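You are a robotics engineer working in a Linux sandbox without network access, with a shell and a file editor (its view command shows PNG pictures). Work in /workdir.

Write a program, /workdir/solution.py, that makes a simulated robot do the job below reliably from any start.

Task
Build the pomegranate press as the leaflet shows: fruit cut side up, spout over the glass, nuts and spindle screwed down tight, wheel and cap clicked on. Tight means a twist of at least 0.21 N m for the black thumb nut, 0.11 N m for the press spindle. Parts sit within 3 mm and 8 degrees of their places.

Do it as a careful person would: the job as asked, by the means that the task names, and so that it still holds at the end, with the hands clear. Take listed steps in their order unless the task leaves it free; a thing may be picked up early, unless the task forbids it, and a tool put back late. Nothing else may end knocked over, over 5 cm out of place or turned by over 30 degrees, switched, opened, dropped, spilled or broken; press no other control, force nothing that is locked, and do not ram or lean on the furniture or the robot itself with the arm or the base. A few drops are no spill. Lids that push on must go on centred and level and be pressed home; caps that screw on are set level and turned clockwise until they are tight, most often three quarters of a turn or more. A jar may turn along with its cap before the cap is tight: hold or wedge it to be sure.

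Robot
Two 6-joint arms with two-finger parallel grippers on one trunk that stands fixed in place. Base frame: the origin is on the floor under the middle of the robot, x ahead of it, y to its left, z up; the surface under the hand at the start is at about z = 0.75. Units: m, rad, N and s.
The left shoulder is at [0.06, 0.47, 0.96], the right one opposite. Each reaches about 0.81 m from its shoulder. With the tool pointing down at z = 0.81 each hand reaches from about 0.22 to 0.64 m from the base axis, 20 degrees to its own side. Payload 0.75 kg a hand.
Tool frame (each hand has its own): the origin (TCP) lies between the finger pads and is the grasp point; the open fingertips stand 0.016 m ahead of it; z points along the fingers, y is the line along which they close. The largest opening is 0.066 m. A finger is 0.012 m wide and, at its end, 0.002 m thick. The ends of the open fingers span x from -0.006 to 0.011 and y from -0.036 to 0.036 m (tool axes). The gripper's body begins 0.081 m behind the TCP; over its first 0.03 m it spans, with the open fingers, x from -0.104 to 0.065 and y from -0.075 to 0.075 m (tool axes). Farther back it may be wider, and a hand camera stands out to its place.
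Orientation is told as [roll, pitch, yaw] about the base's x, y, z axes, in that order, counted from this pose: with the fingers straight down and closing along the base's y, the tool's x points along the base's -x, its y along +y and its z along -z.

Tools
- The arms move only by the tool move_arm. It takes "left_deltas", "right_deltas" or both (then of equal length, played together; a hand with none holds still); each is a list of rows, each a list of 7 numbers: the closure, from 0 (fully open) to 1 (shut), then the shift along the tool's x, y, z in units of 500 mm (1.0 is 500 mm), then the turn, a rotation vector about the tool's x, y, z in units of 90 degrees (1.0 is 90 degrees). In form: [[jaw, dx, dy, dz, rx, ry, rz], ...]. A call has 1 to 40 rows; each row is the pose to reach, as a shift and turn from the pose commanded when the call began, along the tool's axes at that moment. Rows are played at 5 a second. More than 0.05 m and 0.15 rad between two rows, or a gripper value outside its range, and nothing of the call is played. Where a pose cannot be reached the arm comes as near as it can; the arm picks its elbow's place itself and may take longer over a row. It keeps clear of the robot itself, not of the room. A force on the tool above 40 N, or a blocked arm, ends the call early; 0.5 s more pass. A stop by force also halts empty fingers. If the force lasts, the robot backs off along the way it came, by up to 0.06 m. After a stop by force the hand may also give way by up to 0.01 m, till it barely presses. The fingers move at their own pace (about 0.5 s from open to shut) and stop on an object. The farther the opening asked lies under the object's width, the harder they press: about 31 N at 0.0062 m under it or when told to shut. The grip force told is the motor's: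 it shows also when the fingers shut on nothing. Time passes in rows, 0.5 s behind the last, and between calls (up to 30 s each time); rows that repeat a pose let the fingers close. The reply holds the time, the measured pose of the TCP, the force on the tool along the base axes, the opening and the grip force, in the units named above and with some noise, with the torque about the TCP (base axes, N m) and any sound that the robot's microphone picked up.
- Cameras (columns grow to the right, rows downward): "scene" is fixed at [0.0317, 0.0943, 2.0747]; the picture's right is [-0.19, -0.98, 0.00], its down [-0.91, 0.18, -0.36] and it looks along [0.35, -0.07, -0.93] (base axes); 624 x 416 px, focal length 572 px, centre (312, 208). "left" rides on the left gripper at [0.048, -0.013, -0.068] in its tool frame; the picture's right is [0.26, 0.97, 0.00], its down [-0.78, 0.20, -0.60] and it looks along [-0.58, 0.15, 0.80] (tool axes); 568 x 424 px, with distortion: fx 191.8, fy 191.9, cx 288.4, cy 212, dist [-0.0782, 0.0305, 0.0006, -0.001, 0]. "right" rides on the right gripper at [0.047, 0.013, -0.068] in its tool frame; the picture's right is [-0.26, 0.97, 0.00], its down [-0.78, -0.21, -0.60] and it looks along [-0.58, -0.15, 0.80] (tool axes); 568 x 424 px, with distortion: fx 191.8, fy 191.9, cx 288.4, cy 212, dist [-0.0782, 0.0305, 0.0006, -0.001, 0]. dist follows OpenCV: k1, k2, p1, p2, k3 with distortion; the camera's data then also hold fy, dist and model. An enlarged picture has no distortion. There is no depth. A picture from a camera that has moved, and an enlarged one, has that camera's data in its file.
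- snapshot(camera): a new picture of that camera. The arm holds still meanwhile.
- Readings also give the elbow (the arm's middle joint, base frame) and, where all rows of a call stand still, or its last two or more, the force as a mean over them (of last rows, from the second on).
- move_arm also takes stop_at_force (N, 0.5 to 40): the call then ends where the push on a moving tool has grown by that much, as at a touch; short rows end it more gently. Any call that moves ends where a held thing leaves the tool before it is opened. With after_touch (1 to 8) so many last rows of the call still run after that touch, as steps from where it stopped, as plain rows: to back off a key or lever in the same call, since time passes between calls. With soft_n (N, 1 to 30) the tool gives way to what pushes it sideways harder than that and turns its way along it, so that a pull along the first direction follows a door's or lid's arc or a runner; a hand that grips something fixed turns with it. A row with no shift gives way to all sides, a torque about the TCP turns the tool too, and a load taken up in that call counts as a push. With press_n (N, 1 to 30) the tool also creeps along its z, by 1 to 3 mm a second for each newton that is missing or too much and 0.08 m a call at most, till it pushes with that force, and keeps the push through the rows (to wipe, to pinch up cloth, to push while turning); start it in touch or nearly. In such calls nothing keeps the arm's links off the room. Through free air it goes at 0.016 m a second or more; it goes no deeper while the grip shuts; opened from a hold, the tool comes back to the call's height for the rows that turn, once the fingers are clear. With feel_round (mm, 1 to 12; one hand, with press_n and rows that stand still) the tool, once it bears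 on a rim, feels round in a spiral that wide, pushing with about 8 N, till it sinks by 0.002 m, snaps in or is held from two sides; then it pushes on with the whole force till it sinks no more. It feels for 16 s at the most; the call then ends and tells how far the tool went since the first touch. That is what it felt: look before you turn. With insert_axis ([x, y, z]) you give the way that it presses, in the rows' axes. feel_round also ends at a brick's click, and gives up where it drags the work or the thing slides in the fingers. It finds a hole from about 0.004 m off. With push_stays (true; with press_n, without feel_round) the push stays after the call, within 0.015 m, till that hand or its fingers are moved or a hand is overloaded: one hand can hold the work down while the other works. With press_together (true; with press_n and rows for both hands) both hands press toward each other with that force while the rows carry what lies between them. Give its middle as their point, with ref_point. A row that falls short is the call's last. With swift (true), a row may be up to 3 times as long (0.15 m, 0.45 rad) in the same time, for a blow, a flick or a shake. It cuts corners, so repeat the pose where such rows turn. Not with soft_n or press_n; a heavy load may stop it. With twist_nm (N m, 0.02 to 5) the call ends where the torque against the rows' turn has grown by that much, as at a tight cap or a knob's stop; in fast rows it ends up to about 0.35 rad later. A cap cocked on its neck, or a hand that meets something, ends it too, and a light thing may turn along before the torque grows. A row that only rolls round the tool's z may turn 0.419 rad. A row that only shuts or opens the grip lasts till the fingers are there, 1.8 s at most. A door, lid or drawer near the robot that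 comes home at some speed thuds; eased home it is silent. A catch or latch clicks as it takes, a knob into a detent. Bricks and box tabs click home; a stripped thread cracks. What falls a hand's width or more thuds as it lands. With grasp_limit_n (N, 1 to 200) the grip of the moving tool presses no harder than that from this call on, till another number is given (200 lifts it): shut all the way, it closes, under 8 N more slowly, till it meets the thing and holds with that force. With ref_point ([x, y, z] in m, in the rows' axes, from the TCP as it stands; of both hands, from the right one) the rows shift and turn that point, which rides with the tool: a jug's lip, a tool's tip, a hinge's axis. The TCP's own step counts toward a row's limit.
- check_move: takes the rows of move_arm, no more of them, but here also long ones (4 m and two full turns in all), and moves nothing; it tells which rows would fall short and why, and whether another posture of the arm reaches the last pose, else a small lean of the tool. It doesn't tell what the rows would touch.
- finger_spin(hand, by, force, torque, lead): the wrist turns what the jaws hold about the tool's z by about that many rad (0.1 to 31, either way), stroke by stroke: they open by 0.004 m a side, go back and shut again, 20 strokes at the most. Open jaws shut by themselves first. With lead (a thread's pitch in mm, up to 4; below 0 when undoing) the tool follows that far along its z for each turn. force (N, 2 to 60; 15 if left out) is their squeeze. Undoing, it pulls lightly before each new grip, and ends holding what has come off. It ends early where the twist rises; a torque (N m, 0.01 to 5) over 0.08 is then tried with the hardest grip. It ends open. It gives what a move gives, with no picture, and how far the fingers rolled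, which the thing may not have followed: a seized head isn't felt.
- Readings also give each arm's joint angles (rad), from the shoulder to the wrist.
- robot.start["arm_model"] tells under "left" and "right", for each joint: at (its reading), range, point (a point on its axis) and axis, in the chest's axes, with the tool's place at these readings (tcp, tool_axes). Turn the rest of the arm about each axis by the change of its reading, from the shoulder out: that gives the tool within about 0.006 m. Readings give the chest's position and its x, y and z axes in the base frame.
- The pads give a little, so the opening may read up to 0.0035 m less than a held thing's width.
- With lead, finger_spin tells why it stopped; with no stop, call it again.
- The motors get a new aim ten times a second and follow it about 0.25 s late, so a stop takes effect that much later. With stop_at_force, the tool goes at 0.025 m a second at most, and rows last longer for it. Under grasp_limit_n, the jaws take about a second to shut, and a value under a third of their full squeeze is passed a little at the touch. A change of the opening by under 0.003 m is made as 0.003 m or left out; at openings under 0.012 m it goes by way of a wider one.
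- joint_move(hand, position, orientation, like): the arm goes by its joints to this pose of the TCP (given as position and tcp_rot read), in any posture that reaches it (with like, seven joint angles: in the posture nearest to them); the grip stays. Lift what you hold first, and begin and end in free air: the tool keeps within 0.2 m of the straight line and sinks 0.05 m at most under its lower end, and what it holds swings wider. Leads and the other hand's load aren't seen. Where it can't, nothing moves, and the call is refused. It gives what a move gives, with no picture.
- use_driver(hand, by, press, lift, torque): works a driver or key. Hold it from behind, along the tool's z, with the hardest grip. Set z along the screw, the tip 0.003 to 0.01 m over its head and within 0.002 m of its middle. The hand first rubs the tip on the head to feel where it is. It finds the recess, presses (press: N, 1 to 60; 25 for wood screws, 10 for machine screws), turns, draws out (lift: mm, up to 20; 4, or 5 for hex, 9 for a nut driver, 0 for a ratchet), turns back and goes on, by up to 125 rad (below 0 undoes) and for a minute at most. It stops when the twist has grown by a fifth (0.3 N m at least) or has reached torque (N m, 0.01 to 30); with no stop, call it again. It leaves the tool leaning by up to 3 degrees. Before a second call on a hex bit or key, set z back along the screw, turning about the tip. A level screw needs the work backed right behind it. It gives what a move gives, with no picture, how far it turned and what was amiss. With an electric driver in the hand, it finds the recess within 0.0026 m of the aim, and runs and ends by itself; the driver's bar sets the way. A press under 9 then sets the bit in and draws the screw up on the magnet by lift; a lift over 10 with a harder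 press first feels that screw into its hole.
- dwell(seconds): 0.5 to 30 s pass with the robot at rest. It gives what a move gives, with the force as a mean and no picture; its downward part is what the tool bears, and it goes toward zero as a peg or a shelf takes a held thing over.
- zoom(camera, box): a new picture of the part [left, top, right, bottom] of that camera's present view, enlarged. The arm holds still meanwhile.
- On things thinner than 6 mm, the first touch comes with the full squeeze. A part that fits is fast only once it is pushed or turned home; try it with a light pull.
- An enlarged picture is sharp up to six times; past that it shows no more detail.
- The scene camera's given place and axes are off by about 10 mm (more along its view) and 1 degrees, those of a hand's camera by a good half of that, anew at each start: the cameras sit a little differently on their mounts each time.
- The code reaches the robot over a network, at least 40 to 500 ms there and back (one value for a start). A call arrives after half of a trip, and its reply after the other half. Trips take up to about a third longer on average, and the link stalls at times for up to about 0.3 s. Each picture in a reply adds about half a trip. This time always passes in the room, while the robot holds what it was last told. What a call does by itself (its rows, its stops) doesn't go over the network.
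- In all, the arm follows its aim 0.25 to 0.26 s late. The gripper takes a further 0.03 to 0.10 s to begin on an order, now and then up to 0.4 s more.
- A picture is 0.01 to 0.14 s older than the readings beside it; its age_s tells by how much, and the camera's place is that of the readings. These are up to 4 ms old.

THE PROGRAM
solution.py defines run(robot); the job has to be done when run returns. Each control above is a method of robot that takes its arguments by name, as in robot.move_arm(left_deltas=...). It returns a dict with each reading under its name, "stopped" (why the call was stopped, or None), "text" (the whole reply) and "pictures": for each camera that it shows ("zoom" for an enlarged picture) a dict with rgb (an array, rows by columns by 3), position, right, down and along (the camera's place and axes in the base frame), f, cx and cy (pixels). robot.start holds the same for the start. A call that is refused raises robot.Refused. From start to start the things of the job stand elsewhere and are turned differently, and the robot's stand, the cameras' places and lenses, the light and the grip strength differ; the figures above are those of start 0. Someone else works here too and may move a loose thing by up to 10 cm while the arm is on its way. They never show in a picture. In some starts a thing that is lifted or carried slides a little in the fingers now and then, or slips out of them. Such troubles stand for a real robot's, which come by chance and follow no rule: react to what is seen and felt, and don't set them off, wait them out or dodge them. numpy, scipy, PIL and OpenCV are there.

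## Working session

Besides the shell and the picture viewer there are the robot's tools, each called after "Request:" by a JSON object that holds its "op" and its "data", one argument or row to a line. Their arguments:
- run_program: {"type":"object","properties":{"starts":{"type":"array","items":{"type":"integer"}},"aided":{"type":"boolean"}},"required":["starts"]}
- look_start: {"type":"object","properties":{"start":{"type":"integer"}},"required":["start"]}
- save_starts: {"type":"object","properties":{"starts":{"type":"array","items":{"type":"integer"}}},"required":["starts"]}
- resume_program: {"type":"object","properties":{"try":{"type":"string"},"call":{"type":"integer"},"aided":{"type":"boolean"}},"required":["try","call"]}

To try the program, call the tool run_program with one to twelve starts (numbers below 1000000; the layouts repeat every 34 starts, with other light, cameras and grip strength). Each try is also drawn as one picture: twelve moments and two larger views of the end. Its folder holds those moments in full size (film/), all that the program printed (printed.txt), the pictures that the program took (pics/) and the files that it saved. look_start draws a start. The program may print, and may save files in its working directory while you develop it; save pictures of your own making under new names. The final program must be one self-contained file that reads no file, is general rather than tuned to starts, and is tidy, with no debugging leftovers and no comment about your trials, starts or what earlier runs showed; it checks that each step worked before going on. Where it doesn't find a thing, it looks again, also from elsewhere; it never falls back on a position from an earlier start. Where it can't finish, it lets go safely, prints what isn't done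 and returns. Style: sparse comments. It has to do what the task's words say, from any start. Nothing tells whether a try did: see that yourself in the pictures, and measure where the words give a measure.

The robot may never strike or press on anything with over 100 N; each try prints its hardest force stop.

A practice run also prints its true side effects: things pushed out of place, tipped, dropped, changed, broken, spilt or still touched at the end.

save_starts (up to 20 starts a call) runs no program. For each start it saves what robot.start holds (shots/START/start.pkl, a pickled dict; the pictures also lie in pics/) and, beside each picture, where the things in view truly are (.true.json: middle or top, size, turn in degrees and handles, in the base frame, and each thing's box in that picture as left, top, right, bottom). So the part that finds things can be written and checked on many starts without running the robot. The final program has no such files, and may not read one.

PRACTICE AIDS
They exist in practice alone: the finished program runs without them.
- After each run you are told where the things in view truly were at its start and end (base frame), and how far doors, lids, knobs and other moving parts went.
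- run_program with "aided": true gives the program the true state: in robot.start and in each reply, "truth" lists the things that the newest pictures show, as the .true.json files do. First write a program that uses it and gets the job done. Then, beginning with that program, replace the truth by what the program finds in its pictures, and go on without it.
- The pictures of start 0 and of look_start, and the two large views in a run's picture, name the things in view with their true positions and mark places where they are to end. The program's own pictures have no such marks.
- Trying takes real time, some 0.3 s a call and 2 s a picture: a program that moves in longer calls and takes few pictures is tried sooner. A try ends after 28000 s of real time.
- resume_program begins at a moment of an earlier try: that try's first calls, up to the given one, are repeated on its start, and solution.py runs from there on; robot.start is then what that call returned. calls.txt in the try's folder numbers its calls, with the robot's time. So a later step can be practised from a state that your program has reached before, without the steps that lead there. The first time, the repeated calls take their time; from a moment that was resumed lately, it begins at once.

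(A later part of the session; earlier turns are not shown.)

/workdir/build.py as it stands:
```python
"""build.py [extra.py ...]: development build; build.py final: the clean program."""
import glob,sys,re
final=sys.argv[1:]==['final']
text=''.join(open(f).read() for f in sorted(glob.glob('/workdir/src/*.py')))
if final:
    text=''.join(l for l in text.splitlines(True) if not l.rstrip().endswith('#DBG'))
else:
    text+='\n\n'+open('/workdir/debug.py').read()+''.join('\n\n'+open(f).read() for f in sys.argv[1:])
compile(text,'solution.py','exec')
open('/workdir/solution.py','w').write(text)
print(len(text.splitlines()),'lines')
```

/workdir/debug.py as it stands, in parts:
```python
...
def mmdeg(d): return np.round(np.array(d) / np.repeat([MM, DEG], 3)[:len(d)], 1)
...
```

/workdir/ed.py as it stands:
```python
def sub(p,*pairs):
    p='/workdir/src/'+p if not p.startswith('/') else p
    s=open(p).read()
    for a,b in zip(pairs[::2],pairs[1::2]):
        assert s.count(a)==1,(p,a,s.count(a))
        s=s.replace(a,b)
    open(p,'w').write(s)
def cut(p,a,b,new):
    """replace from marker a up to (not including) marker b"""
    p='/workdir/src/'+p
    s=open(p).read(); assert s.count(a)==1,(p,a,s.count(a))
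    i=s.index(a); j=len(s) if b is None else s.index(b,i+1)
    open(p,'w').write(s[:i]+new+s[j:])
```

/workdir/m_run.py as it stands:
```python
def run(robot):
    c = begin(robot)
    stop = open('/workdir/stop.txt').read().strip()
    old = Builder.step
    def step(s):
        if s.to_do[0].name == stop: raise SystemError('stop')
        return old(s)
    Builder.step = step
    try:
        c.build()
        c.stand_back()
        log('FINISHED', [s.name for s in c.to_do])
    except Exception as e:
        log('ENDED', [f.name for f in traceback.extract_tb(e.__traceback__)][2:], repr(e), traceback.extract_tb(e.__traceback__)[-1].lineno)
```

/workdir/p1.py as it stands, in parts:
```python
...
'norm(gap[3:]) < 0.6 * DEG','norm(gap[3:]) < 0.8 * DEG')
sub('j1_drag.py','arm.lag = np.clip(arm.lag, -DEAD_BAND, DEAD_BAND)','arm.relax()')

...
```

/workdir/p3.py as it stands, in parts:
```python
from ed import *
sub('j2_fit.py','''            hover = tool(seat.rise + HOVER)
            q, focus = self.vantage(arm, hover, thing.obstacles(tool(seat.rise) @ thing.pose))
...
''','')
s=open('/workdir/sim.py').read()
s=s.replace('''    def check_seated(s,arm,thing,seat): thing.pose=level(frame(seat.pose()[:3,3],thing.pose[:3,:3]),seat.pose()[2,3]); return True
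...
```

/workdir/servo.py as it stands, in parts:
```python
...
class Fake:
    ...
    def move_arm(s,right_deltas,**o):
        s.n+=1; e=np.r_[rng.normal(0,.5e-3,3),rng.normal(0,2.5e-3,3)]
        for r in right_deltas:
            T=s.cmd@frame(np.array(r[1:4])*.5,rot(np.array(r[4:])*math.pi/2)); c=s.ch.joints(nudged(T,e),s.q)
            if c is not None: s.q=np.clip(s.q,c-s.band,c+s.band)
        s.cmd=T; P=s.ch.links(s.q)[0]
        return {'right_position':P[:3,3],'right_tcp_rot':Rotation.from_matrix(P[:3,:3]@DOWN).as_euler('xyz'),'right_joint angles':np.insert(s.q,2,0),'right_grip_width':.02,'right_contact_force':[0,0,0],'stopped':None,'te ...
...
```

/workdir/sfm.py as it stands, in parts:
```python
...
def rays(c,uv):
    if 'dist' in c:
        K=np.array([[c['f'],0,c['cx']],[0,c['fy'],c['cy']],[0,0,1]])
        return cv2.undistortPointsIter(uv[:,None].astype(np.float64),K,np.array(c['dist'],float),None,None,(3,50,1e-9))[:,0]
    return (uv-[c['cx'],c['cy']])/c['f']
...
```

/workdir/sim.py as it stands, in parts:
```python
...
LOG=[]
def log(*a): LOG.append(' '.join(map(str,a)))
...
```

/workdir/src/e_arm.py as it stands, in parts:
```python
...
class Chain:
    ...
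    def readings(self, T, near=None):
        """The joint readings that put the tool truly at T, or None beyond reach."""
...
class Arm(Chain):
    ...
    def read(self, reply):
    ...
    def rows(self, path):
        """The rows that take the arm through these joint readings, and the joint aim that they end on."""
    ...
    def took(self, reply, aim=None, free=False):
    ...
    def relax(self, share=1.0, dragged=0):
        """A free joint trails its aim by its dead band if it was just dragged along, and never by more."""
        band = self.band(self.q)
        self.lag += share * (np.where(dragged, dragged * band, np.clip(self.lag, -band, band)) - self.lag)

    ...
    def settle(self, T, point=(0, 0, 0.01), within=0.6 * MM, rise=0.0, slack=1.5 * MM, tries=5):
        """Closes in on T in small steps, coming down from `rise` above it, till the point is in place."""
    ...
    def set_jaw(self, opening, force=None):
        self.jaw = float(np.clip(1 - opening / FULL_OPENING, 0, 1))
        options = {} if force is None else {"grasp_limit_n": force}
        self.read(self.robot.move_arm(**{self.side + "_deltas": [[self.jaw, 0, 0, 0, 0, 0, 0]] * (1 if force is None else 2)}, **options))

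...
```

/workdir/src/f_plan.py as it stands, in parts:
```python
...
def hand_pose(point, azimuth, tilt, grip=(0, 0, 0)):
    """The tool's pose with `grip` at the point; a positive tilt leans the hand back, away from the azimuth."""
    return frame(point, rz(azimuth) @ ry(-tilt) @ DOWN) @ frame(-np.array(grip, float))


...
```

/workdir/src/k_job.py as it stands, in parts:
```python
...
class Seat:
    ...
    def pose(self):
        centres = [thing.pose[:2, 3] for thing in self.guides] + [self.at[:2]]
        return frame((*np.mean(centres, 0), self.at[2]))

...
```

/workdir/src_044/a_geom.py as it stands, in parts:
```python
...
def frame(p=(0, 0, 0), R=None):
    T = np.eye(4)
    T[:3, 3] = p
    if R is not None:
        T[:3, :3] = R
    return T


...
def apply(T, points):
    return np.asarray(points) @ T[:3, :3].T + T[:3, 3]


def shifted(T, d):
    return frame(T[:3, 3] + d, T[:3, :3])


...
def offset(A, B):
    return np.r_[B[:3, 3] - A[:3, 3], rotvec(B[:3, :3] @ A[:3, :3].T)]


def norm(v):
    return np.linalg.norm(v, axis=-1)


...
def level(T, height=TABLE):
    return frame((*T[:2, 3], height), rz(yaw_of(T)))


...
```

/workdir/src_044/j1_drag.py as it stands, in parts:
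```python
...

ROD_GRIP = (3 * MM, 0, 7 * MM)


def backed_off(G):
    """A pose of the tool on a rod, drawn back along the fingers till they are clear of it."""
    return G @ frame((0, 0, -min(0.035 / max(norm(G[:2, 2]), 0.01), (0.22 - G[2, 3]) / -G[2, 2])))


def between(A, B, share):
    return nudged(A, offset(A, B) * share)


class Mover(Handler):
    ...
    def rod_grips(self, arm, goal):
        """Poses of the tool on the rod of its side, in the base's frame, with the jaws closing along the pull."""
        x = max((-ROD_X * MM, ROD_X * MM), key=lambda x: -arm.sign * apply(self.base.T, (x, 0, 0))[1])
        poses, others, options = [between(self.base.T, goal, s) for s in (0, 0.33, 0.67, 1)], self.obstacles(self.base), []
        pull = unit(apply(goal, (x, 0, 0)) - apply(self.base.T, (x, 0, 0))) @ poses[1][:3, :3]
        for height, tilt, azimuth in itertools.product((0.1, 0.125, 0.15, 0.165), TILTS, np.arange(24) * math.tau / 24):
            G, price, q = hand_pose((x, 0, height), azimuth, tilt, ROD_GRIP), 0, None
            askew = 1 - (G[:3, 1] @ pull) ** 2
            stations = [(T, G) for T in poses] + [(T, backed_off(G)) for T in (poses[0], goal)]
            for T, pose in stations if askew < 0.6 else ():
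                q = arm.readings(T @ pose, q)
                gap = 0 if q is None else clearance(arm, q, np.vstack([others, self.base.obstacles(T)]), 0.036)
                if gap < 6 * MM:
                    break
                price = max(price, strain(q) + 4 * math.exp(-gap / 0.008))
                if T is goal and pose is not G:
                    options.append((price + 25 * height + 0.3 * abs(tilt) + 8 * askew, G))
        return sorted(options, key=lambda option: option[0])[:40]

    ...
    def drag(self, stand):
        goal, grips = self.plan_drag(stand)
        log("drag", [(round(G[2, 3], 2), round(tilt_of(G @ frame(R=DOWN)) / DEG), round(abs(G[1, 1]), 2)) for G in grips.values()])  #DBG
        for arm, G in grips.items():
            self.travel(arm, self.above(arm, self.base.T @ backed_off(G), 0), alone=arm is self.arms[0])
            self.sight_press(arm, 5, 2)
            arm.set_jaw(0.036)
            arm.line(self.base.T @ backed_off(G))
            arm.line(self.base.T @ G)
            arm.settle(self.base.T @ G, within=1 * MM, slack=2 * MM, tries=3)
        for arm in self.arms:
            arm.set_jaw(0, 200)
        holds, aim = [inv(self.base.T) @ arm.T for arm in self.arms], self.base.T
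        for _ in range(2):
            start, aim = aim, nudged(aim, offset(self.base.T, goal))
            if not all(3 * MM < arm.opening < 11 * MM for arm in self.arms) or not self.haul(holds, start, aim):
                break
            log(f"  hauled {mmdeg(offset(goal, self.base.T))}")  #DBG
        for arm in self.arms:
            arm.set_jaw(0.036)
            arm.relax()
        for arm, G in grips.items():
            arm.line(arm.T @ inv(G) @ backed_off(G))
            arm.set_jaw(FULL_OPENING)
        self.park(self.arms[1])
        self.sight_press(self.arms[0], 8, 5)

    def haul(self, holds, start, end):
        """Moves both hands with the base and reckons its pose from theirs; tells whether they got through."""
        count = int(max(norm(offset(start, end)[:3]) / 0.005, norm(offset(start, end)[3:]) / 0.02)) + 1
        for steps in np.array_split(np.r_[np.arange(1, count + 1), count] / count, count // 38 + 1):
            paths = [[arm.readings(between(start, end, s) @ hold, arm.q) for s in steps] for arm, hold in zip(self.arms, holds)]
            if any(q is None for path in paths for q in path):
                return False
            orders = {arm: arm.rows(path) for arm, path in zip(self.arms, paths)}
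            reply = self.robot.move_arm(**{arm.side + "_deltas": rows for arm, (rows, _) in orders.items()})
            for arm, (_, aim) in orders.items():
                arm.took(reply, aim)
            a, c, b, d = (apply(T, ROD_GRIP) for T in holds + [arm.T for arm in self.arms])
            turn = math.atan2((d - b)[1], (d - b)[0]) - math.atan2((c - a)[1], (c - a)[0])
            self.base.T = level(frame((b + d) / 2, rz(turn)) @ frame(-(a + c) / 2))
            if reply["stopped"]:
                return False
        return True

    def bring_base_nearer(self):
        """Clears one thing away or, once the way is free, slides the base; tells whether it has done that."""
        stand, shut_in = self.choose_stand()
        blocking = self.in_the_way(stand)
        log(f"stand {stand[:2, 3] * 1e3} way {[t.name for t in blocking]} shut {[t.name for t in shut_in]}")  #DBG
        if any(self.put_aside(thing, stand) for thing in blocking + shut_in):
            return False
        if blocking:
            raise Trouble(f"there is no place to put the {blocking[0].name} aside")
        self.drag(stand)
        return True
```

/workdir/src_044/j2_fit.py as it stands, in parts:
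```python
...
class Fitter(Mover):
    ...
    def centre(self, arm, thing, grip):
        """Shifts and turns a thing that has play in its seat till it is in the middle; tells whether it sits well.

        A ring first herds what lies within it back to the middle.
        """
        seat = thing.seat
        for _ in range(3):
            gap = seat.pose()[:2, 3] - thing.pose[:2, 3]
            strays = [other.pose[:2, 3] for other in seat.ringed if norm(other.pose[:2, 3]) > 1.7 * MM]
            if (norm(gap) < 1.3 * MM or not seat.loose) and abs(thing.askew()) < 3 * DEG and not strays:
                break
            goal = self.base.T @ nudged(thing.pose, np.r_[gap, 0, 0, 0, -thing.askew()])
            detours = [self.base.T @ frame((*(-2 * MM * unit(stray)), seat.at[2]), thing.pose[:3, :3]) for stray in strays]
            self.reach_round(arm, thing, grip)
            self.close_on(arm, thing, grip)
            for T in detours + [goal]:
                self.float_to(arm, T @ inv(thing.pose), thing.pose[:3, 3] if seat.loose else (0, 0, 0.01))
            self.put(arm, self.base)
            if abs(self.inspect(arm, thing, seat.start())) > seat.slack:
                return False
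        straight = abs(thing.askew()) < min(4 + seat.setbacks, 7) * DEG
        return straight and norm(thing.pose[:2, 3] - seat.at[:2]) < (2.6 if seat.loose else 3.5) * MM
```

```bash
cd /workdir && for r in 10 13 17; do grep -v '\[k' runs/043_start$r/log.txt | grep -B6 "TROUBLE.*left the fingers" | cut -c1-220; echo; done; grep -h "sight " runs/044_*/log.txt | grep -v "press\|left\|right" | awk '{if ($8>6) print}' | head -40
```

```text
    left [314.4 288.2 783. ] w 66.0 F [ 4.1 -2.2 -2.6] 
settle 1 [-0.4  0.  -0.   0.2  0.1 -0.1]
    left [313.5 287.7 782.8] w 53.4 F [ 5.9 -3.5  1. ] 
    left [314.9 287.  794.6] w 53.4 F [-0.2  0.4 -4.8] 
  vantage 0.50 [-0. 22. 15.]
    left [314.8 288.1 960.6] w 34.1 F [-0.9  0.6  0.4] stopped in row 7 (left hand): the held thing left the tool; the commanded pose is now the measured one
TROUBLE the fruit has left the fingers

    left [519.8 -52.9 914.6] w 36.9 F [ 1.5 -2.3  3.3] 
settle 2 [-1.5 -0.3 -1.6 -0.   0.3 -0.2]
    left [518.  -53.4 886. ] w 36.9 F [ 2.7 -2.6  2.1] 
settle 0 [ 0.5  0.3  0.8 -0.1 -0.3  0.2]
    left [518.  -53.6 884.7] w 17.0 F [-0.3 -0.3  1.8] 
    left [516.6 -52.6 932.8] w 0.0 F [-4.7  5.8 -1.4] stopped in row 9 (left hand): the held thing left the tool; the commanded pose is now the measured one
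TROUBLE the column has left the fingers

    left [340.9 195.8 793.4] w 57.6 F [-0.2 -0.5  2.9] 
settle 1 [-0.7 -0.1 -0.8  0.3  0.  -0. ]
    left [340.8 197.  793.2] w 40.0 F [-1.4  0.9  4.8] 
    left [341.  197.1 803.9] w 40.0 F [ 0.5  0.3 -5.3] 
  vantage 0.89 [-0.  0. 15.]
    left [341.2 198.  991.6] w 16.3 F [0.9 0.8 0.2] heard: thud | stopped in row 8 (left hand): the held thing left the tool; the commanded pose is now the measured one
TROUBLE the glass has left the fingers
--
    left [551.5 207.4 771.1] w 17.9 F [-9.2  4.7  2.3] 
settle 3 [-0.1  0.4  0.2  0.   0.1 -0.2]
    left [552.1 207.2 771.3] w 2.6 F [-10.9   5.    2.1] 
    left [552.5 207.4 781. ] w 2.6 F [ 6.4 -3.3 -5.4] 
  vantage 0.18 [-0.  0. 15.]
    left [550.8 209.3 928.7] w 0.0 F [ 7.3 -3.8  1.4] stopped in row 6 (left hand): the held thing left the tool; the commanded pose is now the measured one
TROUBLE the pan has left the fingers

  sight pan score 0.70 n 459 surprise 11.3 [ 0.4 -3.8 -0.5 -0.9 -0.1  7.5]
  sight fruit score 0.85 n 99 surprise 12.2 [-0.6 -2.4 -1.5 -4.2  2.9 -1.4]
  sight glass score 0.54 n 562 surprise 9.7 [ 0.1  0.   0.9  0.1  0.  -0. ]
  sight fruit score 0.88 n 113 surprise 6.5 [-1.4 -2.1 -2.3 -2.1  2.8  0.1]
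  sight basket score 0.69 n 422 surprise 11.0 [ 0.1 -2.7 -3.5 -0.6  0.3  0. ]
  sight plate score 0.72 n 420 surprise 7.8 [ 0.6 -1.  -2.  -0.3  0.7 -0. ]
  sight column score 0.71 n 115 surprise 8.0 [-0.9 -1.2 -0.8 -0.  -0.   0. ]
  sight glass score 0.50 n 553 surprise 7.2 [ 0.1  0.   0.8 -0.1 -0.   0. ]
  sight fruit score 0.94 n 133 surprise 10.4 [ 5.7  3.   0.1 -0.   0.1  0. ]
  sight spindle score 0.63 n 225 surprise 6.4 [-0.7  0.2  2.8 -0.4 -2.1 -0. ]
  sight spindle score 0.74 n 221 surprise 8.7 [-0.4 -0.4  0.8  0.1 -0.1 -0. ]
  sight wheel score 0.62 n 605 surprise 7.8 [-0.   0.   0.8  0.1 -0.   0. ]
  sight glass score 0.59 n 444 surprise 7.1 [ 0.   0.1  0.8  0.  -0.1 -0. ]
  sight strainer score 0.68 n 902 surprise 12.9 [ 0.1 -0.1 -1.1 -0.1 -0.1  0. ]
  sight basket score 0.85 n 247 surprise 8.0 [ 0.5  1.7  0.6 -1.6  1.   2.4]
  sight glass score 0.46 n 506 surprise 21.7 [ 0.1  0.   1.3  0.2  0.2 -0. ]
  sight strainer score 0.72 n 836 surprise 13.0 [ 0.1  0.  -1.1  0.  -0.1 -0. ]
  sight fruit score 0.65 n 97 surprise 7.1 [ 0.1  1.3 -1.7  3.5 -1.9 -1. ]
  sight plate score 0.50 n 382 surprise 11.7 [ 0.  -0.1 -0.9  0.4  0.1 -0. ]
  sight spindle score 0.62 n 320 surprise 7.4 [ 0.5  0.1  0.6 -0.   0.4  0. ]
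  sight spindle score 0.59 n 317 surprise 8.0 [ 0.1 -0.2  0.7  0.3  0.   0. ]
  sight strainer score 0.73 n 942 surprise 11.3 [ 0.1  0.1 -1.   0.1 -0.1 -0. ]
  sight fruit score 0.79 n 98 surprise 6.2 [ 0.   2.  -2.2  5.  -1.  -0.6]
  sight spindle score 0.56 n 292 surprise 7.7 [ 0.4 -0.2  0.7  0.2  0.1  0. ]
  sight strainer score 0.64 n 914 surprise 8.2 [ 0.   0.1 -0.8  0.  -0.1  0. ]
  sight fruit score 0.81 n 105 surprise 7.7 [ 0.8 -2.2 -1.5 -4.7 -0.2 -1. ]
  sight glass score 0.47 n 471 surprise 10.0 [-2.4 -1.   0.9 -0.1  0.9 -0. ]
  sight glass score 0.55 n 530 surprise 11.0 [ 0.1  0.   1.   0.   0.  -0. ]
  sight fruit score 0.67 n 95 surprise 7.4 [ 0.6  1.4 -1.7  3.4 -2.8 -0.9]
  sight plate score 0.60 n 409 surprise 8.4 [ 0.  -0.1  0.2  0.5  0.1 -0. ]
  sight column score 0.62 n 106 surprise 12.5 [-0.5 -2.4 -0.9  0.  -0.   0. ]
  sight cap score 0.77 n 188 surprise 6.9 [-2.1  0.3 -0.   0.7 -0.3 -0. ]
  sight fruit score 0.92 n 107 surprise 8.6 [-2.3 -1.8 -2.4 -0.7  3.2 -0.2]
  sight washer score 0.73 n 274 surprise 6.3 [-0.  -0.1  0.7 -0.1  0.   0. ]
  sight spindle score 0.59 n 255 surprise 10.1 [ 0.3 -1.7  0.4 -6.4 -1.2 -0.1]
  sight spindle score 0.71 n 231 surprise 8.0 [ 0.  -0.2  0.8  0.1  0.1 -0. ]
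  sight strainer score 0.75 n 830 surprise 6.5 [ 0.   0.  -0.8  0.  -0.   0. ]
  sight fruit score 0.98 n 134 surprise 6.7 [ 2.8  4.3 -0.  -0.1  0.1  0. ]
  sight glass score 0.54 n 562 surprise 7.5 [ 0.1  0.   0.8 -0.1 -0.2  0. ]
  sight fruit score 0.73 n 98 surprise 11.9 [ 1.1  1.6 -1.9  3.  -3.5 -1.3]
```

```bash
cd /workdir && cat > t.py <<'E'
from ed import *
sub('j1_drag.py','''ROD_GRIP = (3 * MM, 0, 7 * MM)
''','''ROD_GRIP = np.array([3, 0, 0]) * MM
''',
'''        for height, tilt, azimuth in itertools.product((0.1, 0.125, 0.15, 0.165), TILTS, np.arange(24) * math.tau / 24):
            G, price, q = hand_pose((x, 0, height), azimuth, tilt, ROD_GRIP), 0, None
''','''        for height, ahead, tilt, azimuth in itertools.product((0.1, 0.125, 0.15, 0.165), (0, 7 * MM), TILTS, np.arange(24) * math.tau / 24):
            G, price, q = hand_pose((x, 0, height), azimuth, tilt, ROD_GRIP + ahead * UP), 0, None
''','''price + 25 * height + 0.3 * abs(tilt) + 8 * askew, G))
        return sorted(options, key=lambda option: option[0])[:40]''','''price + 25 * height + 150 * ahead + 0.3 * abs(tilt) + 8 * askew, G))
        return sorted(options, key=lambda option: option[0])[:70]''',
'''    return G @ frame((0, 0, -min(0.035 / max''','''    return G @ frame((0, 0, -min(0.038 / max''',
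'''        holds, aim = [inv(self.base.T) @ arm.T for arm in self.arms], self.base.T
''','''        # The pull spreads the soft arms, so they are aimed a little toward each other.
        holds = [shifted(inv(self.base.T) @ arm.T, (-math.copysign(3 * MM, G[0, 3]), 0, 0)) for arm, G in grips.items()]
        aim = self.base.T
''')
sub('j2_fit.py','''            if (norm(gap) < 1.3 * MM or not seat.loose) and abs''','''            centred = norm(gap) < 1.3 * MM and norm(thing.pose[:2, 3] - seat.at[:2]) < 1.8 * MM
            if (centred or not seat.loose) and abs''')
E
python t.py; sed -n 50,100p sim.py; grep -h "^drag\|hauled\|^stand" runs/04[34]_*/log.txt | sed 's/np.float64//g' | head -100
```

```text
    def twist(s,arm,thing,*a): return True,0
    def wind_back(s,*a): pass
    def follow_up(s,*a): pass
    def build(s):
        while s.to_do:
            s.to_do[0].steps+=1; s.step(); assert not s.to_do or s.to_do[0].steps<12
    def sink(s,arm,goal,depth,speed,**o):
        Builder.sink(s,arm,goal,depth,speed,**o); arm.settle(goal); return 0
    def haul(s,holds,start,end):
        for a,h in zip(s.arms,holds): log('haulgap',a.side,[round(1e3*clearance(a,a.readings(between(start,end,u)@h,a.q),s.obstacles(s.base),0.008)) for u in np.linspace(0,1,16)])
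        s.base.T=end
        for a,h in zip(s.arms,holds): a.settle(end@h)
        return True
exec(open('/workdir/sim_extra.py').read())
def trial(n):
    LOG.clear(); t0=time.time(); c=Sim(R); c.setup(n); err=''
    try: c.build()
    except Exception as e:
        err=traceback.format_exc().splitlines(); err=' '.join(l.split(', in ')[-1] for l in err if ', in ' in l)[-70:]+' '+err[-1]
        pickle.dump(0,open('/dev/null','wb')); c.robot=None
    picks=[l.split() for l in LOG if l.startswith('pick')]
    out=f"{n} {time.time()-t0:.0f}s {[l[6:18] for l in LOG if l.startswith('stand')][-1:]} "+' '.join(f"{p[1][:4]}{p[2][0].upper()}{p[6]}" for p in picks)+' V'+' '.join(l.split()[1][1:4] for l in LOG if 'vantage' in l)+'\n      '+err
    return out.rstrip(),c
if __name__=='__main__':
    from multiprocessing import Pool
    def f(n): return trial(n)[0]
    ns=[int(a) for a in sys.argv[1:]] or [0,1,3,5,6,7,10,12,13,15,16,17,19]
    for o in Pool(2).imap(f,ns): print(o,flush=True)
stand [378. -40.] way ['glass', 'strainer', 'crossbar', 'nut'] shut []
stand [378. -40.] way ['strainer', 'crossbar', 'nut'] shut []
stand [378. -40.] way ['crossbar', 'nut'] shut ['strainer']
stand [378. -40.] way ['nut'] shut ['strainer']
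stand [378. -40.] way [] shut ['strainer']
stand [378. -40.] way [] shut []
drag [((0.1), 60, (0.87)), ((0.15), 41, (1.0))]
stand [378. -40.] way [] shut []
drag [((0.11), 32, (1.0)), ((0.11), 32, (1.0))]
  hauled [ 6.9  3.5  0.  -0.   0.  -1.8]
  hauled [ 0.5  1.4  0.  -0.   0.  -1.8]
stand [378. -40.] way ['cap'] shut []
stand [378. -40.] way [] shut []
drag [((0.11), 32, (0.97)), ((0.13), 22, (0.97))]
  hauled [ 7.1  4.6  0.   0.   0.  -4.3]
  hauled [ 0.6  1.8  0.   0.   0.  -2.9]
stand [330.  88.] way ['strainer', 'nut', 'cap'] shut []
stand [330.  88.] way ['strainer', 'nut', 'cap'] shut []
stand [330.  88.] way ['nut', 'cap'] shut []
stand [330.  88.] way ['cap'] shut []
stand [330.  88.] way [] shut []
drag [((0.11), 32, (1.0)), ((0.11), 32, (0.97))]
  hauled [ 9.  -1.3  0.   0.  -0.   1.8]
  hauled [ 0.4 -1.5  0.   0.  -0.   1.6]
stand [378.  40.] way ['glass', 'strainer'] shut []
stand [378.  40.] way ['strainer'] shut []
stand [378.  40.] way [] shut []
drag [((0.11), 50, (1.0)), ((0.13), 22, (0.97))]
stand [378.  40.] way [] shut []
drag [((0.11), 32, (0.97)), ((0.11), 32, (0.97))]
  hauled [ 6.4 -5.2  0.  -0.  -0.   3.5]
  hauled [ 0.8 -3.1  0.  -0.  -0.   2.5]
stand [378. 192.] way ['disc', 'cap'] shut []
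stand [378. 192.] way ['cap'] shut []
stand [378. 192.] way [] shut []
drag [((0.11), 32, (1.0)), ((0.17), 60, (0.71))]
  hauled [10.3 -6.6  0.   0.   0.   5.6]
  hauled [ 1.1 -4.2  0.   0.   0.   4.4]
stand [378.  48.] way ['plate'] shut []
stand [378.  48.] way ['plate'] shut []
stand [378.  48.] way [] shut []
drag [((0.11), 32, (0.97)), ((0.11), 32, (0.97))]
  hauled [ 6.4 -5.   0.  -0.   0.   6.3]
  hauled [ 2.2 -4.7  0.  -0.   0.   4.9]
stand [330.  40.] way ['strainer'] shut []
stand [362.  32.] way [] shut []
drag [((0.11), 32, (0.97)), ((0.11), 32, (0.97))]
  hauled [ 4.3 -3.3  0.   0.  -0.   2.7]
  hauled [-0.4 -0.3  0.   0.  -0.   1.6]
stand [370.  32.] way ['glass', 'strainer'] shut []
stand [370.  32.] way ['strainer'] shut []
stand [370.  32.] way [] shut []
drag [((0.11), 32, (0.97)), ((0.13), 22, (0.97))]
  hauled [ 6. -2.  0. -0.  0.  2.]
  hauled [ 0.4 -1.4  0.  -0.   0.   1.4]
stand [378.  32.] way ['glass', 'disc', 'nut', 'nut'] shut []
stand [378.  32.] way ['disc', 'nut', 'nut'] shut []
stand [378.  32.] way ['nut', 'nut'] shut []
stand [378.  32.] way ['nut'] shut []
stand [378.  32.] way [] shut []
drag [((0.11), 32, (1.0)), ((0.13), 12, (0.97))]
stand [378.  32.] way [] shut []
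drag [((0.11), 32, (0.97)), ((0.11), 32, (0.97))]
  hauled [ 8.5 -5.6  0.   0.   0.   4.2]
  hauled [ 1.  -3.1  0.   0.   0.   2.9]
stand [370.  32.] way ['strainer'] shut []
stand [370.  32.] way [] shut []
drag [((0.11), 32, (0.97)), ((0.13), 22, (0.97))]
  hauled [ 9.  -1.7  0.  -0.   0.   1.8]
  hauled [-2.3 -1.1  0.  -0.   0.   1.1]
stand [378.  40.] way ['glass', 'spindle'] shut []
stand [378.  40.] way ['spindle'] shut []
stand [378.  40.] way [] shut []
drag [((0.11), 32, (0.97)), ((0.13), 22, (0.97))]
  hauled [ 6.1 -3.7  0.   0.  -0.   3.7]
  hauled [-0.  -2.4  0.   0.  -0.   2.7]
stand [378. -40.] way ['glass', 'strainer', 'crossbar'] shut []
stand [378. -40.] way ['strainer', 'crossbar'] shut []
stand [378. -40.] way ['crossbar'] shut []
stand [378. -40.] way [] shut []
drag [((0.11), 32, (0.97)), ((0.11), 32, (0.97))]
  hauled [ 6.   3.2  0.  -0.   0.  -2.8]
  hauled [-1.5  1.1  0.  -0.   0.  -1.4]
stand [330.  88.] way ['strainer', 'nut', 'cap'] shut []
stand [330.  88.] way ['nut', 'cap'] shut []
stand [330.  88.] way ['cap'] shut []
stand [330.  88.] way [] shut []
drag [((0.11), 32, (1.0)), ((0.11), 32, (0.97))]
  hauled [ 7.8 -1.5  0.   0.  -0.   2.1]
  hauled [ 0.3 -1.1  0.   0.  -0.   1.8]
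stand [362.  32.] way ['strainer'] shut []
stand [362.  32.] way [] shut []
drag [((0.11), 32, (0.97)), ((0.11), 32, (0.97))]
  hauled [ 7.  -4.5  0.   0.   0.   3.7]
  hauled [-0.1 -1.5  0.   0.   0.   2.2]
stand [378.  32.] way ['glass', 'disc', 'nut', 'nut'] shut []
stand [378.  32.] way ['disc', 'nut', 'nut'] shut []
stand [378.  32.] way ['nut', 'nut'] shut []
stand [378.  32.] way ['nut'] shut []
stand [378.  32.] way [] shut []
```

```bash
cd /workdir && export OMP_NUM_THREADS=1 OPENBLAS_NUM_THREADS=1 && cat > t.py <<'E'
from ed import *
cut('j1_drag.py','''        # The pull spreads the soft arms''','''        for arm in self.arms:
            arm.set_jaw(0.036)
            arm.relax()''','''        if all(3 * MM < arm.opening < 11 * MM for arm in self.arms):
            self.haul(goal)
''')
cut('j1_drag.py','''    def haul(self''','''    def bring_base_nearer''','''    def haul(self, goal):
        """Moves both hands with the base in short pulls, leading each by what it trails, and reckons its pose from theirs."""
        start, aims, leads = self.base.T, [arm.T for arm in self.arms], np.zeros((2, 3))
        holds, way = [inv(start) @ T for T in aims], offset(start, goal)
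        pulls = int(max(norm(way[:3]) / 0.025, norm(way[3:]) / 0.1)) + 1
        for share in np.r_[1:pulls + 1, pulls] / pulls:
            wanted = [between(start, goal, share) @ hold for hold in holds]
            origins, aims = aims, [shifted(T, lead) for T, lead in zip(wanted, leads)]
            paths = [[arm.readings(between(A, B, s), arm.q) for s in np.r_[1:7, 6] / 6] for arm, A, B in zip(self.arms, origins, aims)]
            if any(q is None for path in paths for q in path):
                return
            orders = [arm.rows(path) for arm, path in zip(self.arms, paths)]
            reply = self.robot.move_arm(left_deltas=orders[0][0], right_deltas=orders[1][0])
            for arm, (_, aim), T, lead in zip(self.arms, orders, wanted, leads):
                arm.took(reply, aim)
                lead[:2] = np.clip(lead[:2] + 0.8 * (T - arm.T)[:2, 3], -0.02, 0.02)
            a, c, b, d = (apply(T, ROD_GRIP) for T in holds + [arm.T for arm in self.arms])
            turn = math.atan2((d - b)[1], (d - b)[0]) - math.atan2((c - a)[1], (c - a)[0])
            self.base.T = level(frame((b + d) / 2, rz(turn)) @ frame(-(a + c) / 2))
            log(f"  hauled {mmdeg(offset(between(start, goal, share), self.base.T))} leads {leads[:, :2].ravel() * 1e3} apart {norm((d - b)[:2]) * 1e3:.1f}")  #DBG
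            if reply["stopped"]:
                return

''')
E
python t.py; sed -n '/    def drag/,/    def haul/p' src/j1_drag.py; python - <<'E'
s=open('/workdir/sim.py').read()
a=s.index('    def haul(s,holds'); b=s.index("exec(open('/workdir/sim_extra")
s=s[:a]+'''    def haul(s,end):
        holds=[inv(s.base.T)@a.T for a in s.arms]; s.base.T=end
        for a,h in zip(s.arms,holds): a.settle(end@h)
'''+s[b:]
s=s.replace("[-1:]} \"+","[-1:]} {[l.replace('np.float64','') for l in LOG if l.startswith('drag')]} \"+")
open('/workdir/sim.py','w').write(s)
E
time python sim.py 1 14 19 40 49 13
```

```text
    def drag(self, stand):
        goal, grips = self.plan_drag(stand)
        log("drag", [(round(G[2, 3], 2), round(tilt_of(G @ frame(R=DOWN)) / DEG), round(abs(G[1, 1]), 2)) for G in grips.values()])  #DBG
        for arm, G in grips.items():
            self.travel(arm, self.above(arm, self.base.T @ backed_off(G), 0), alone=arm is self.arms[0])
            self.sight_press(arm, 5, 2)
            arm.set_jaw(0.036)
            arm.line(self.base.T @ backed_off(G))
            arm.line(self.base.T @ G)
            arm.settle(self.base.T @ G, within=1 * MM, slack=2 * MM, tries=3)
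        for arm in self.arms:
            arm.set_jaw(0, 200)
        if all(3 * MM < arm.opening < 11 * MM for arm in self.arms):
            self.haul(goal)
        for arm in self.arms:
            arm.set_jaw(0.036)
            arm.relax()
        for arm, G in grips.items():
            arm.line(arm.T @ inv(G) @ backed_off(G))
            arm.set_jaw(FULL_OPENING)
        self.park(self.arms[1])
        self.sight_press(self.arms[0], 8, 5)

    def haul(self, goal):
1 69s ['[378. -40.] '] ['drag [((0.1), 60, (0.87)), ((0.15), 41, (1.0))]'] glasL-12 straR-12 crosR0 nutR0 glasL0 straR-12 panL-12 discL-12 fruiL-12 baskL0 platL-12 coluR-32 coluR-12 crosR0 washR-12 washR0 nutR-12 nutR0 spinR-72 wheeR-12 capR-12 V.90 .67 .16 .67 .44 .57 .62 .81 .89 .89 .80 .82 .81 .89 .78 .56 .78
14 63s ['[378.  40.] '] ['drag [((0.1), 50, (1.0)), ((0.13), 22, (0.97))]'] glasL0 straR0 glasL0 straR0 panL-12 discL0 fruiL0 baskL0 platL0 coluR-41 coluR-12 crosR-22 washR-32 washR0 nutR-32 nutR0 spinR42 spinR-50 wheeR-22 capR-32 V.90 .74 .25 .50 .53 .68 .60 .86 .89 .84 .73 .82 .75 .84 .77 .63 .79
19 74s ['[378.  32.] '] ['drag [((0.1), 41, (1.0)), ((0.13), 22, (0.97))]'] glasL0 discL-12 nutR0 nutR0 glasL0 straL-12 panL-12 discL0 fruiL0 baskL0 platL0 coluR-41 coluR-12 crosR-22 washR-32 washR0 nutR-32 nutR0 spinR-42 spinR-50 wheeR-22 capR-22 V.90 .71 .25 .46 .53 .63 .57 .89 .89 .84 .73 .82 .73 .81 .77 .63 .80
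40 85s ['[394. 136.] '] ['drag [((0.1), 32, (1.0)), ((0.15), 50, (0.97))]'] glasL0 nutL-12 capR-12 glasL0 straL0 panL0 discL0 fruiL-12 baskL0 platL-12 coluL-41 coluR-32 crosL-32 washR0 washL0 washR-22 nutL0 nutR-22 spinR-42 spinR-60 wheeR-41 capL-12 V.90 .75 .19 .46 .46 .65 .64 .89 .81 .78 .83 .79 .89 .83 .83 .60 .80multiprocessing.pool.RemoteTraceback: 
"""
Traceback (most recent call last):
  File "/workdir/sim.py", line 73, in f
    def f(n): return trial(n)[0]
                     ~~~~~^^^
  File "/workdir/sim.py", line 63, in trial
    LOG.clear(); t0=time.time(); c=Sim(R); c.setup(n); err=''
                                           ~~~~~~~^^^
  File "/workdir/sim.py", line 39, in setup
    tr=[t for t in json.load(open(f'/workdir/shots/{n}/pics/000_scene.true.json'))['things'] if 'spindle' in t['name']][0]
                             ~~~~^^^^^^^^^^^^^^^^^^^^^^^^^^^^^^^^^^^^^^^^^^^^^^^^
FileNotFoundError: [Errno 2] No such file or directory: '/workdir/shots/49/pics/000_scene.true.json'
"""

The above exception was the direct cause of the following exception:

Traceback (most recent call last):
  File "/workdir/sim.py", line 75, in <module>
    for o in Pool(2).imap(f,ns): print(o,flush=True)
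             ~~~~~~~~~~~~^^^^^^
FileNotFoundError: [Errno 2] No such file or directory: '/workdir/shots/49/pics/000_scene.true.json'

real	2m34.555s
user	5m4.380s
sys	0m1.806s
```

```bash
cd /workdir && python build.py m_run.py && cp -r src src_046 && cat stop.txt
```

```text
2751 lines
none
```

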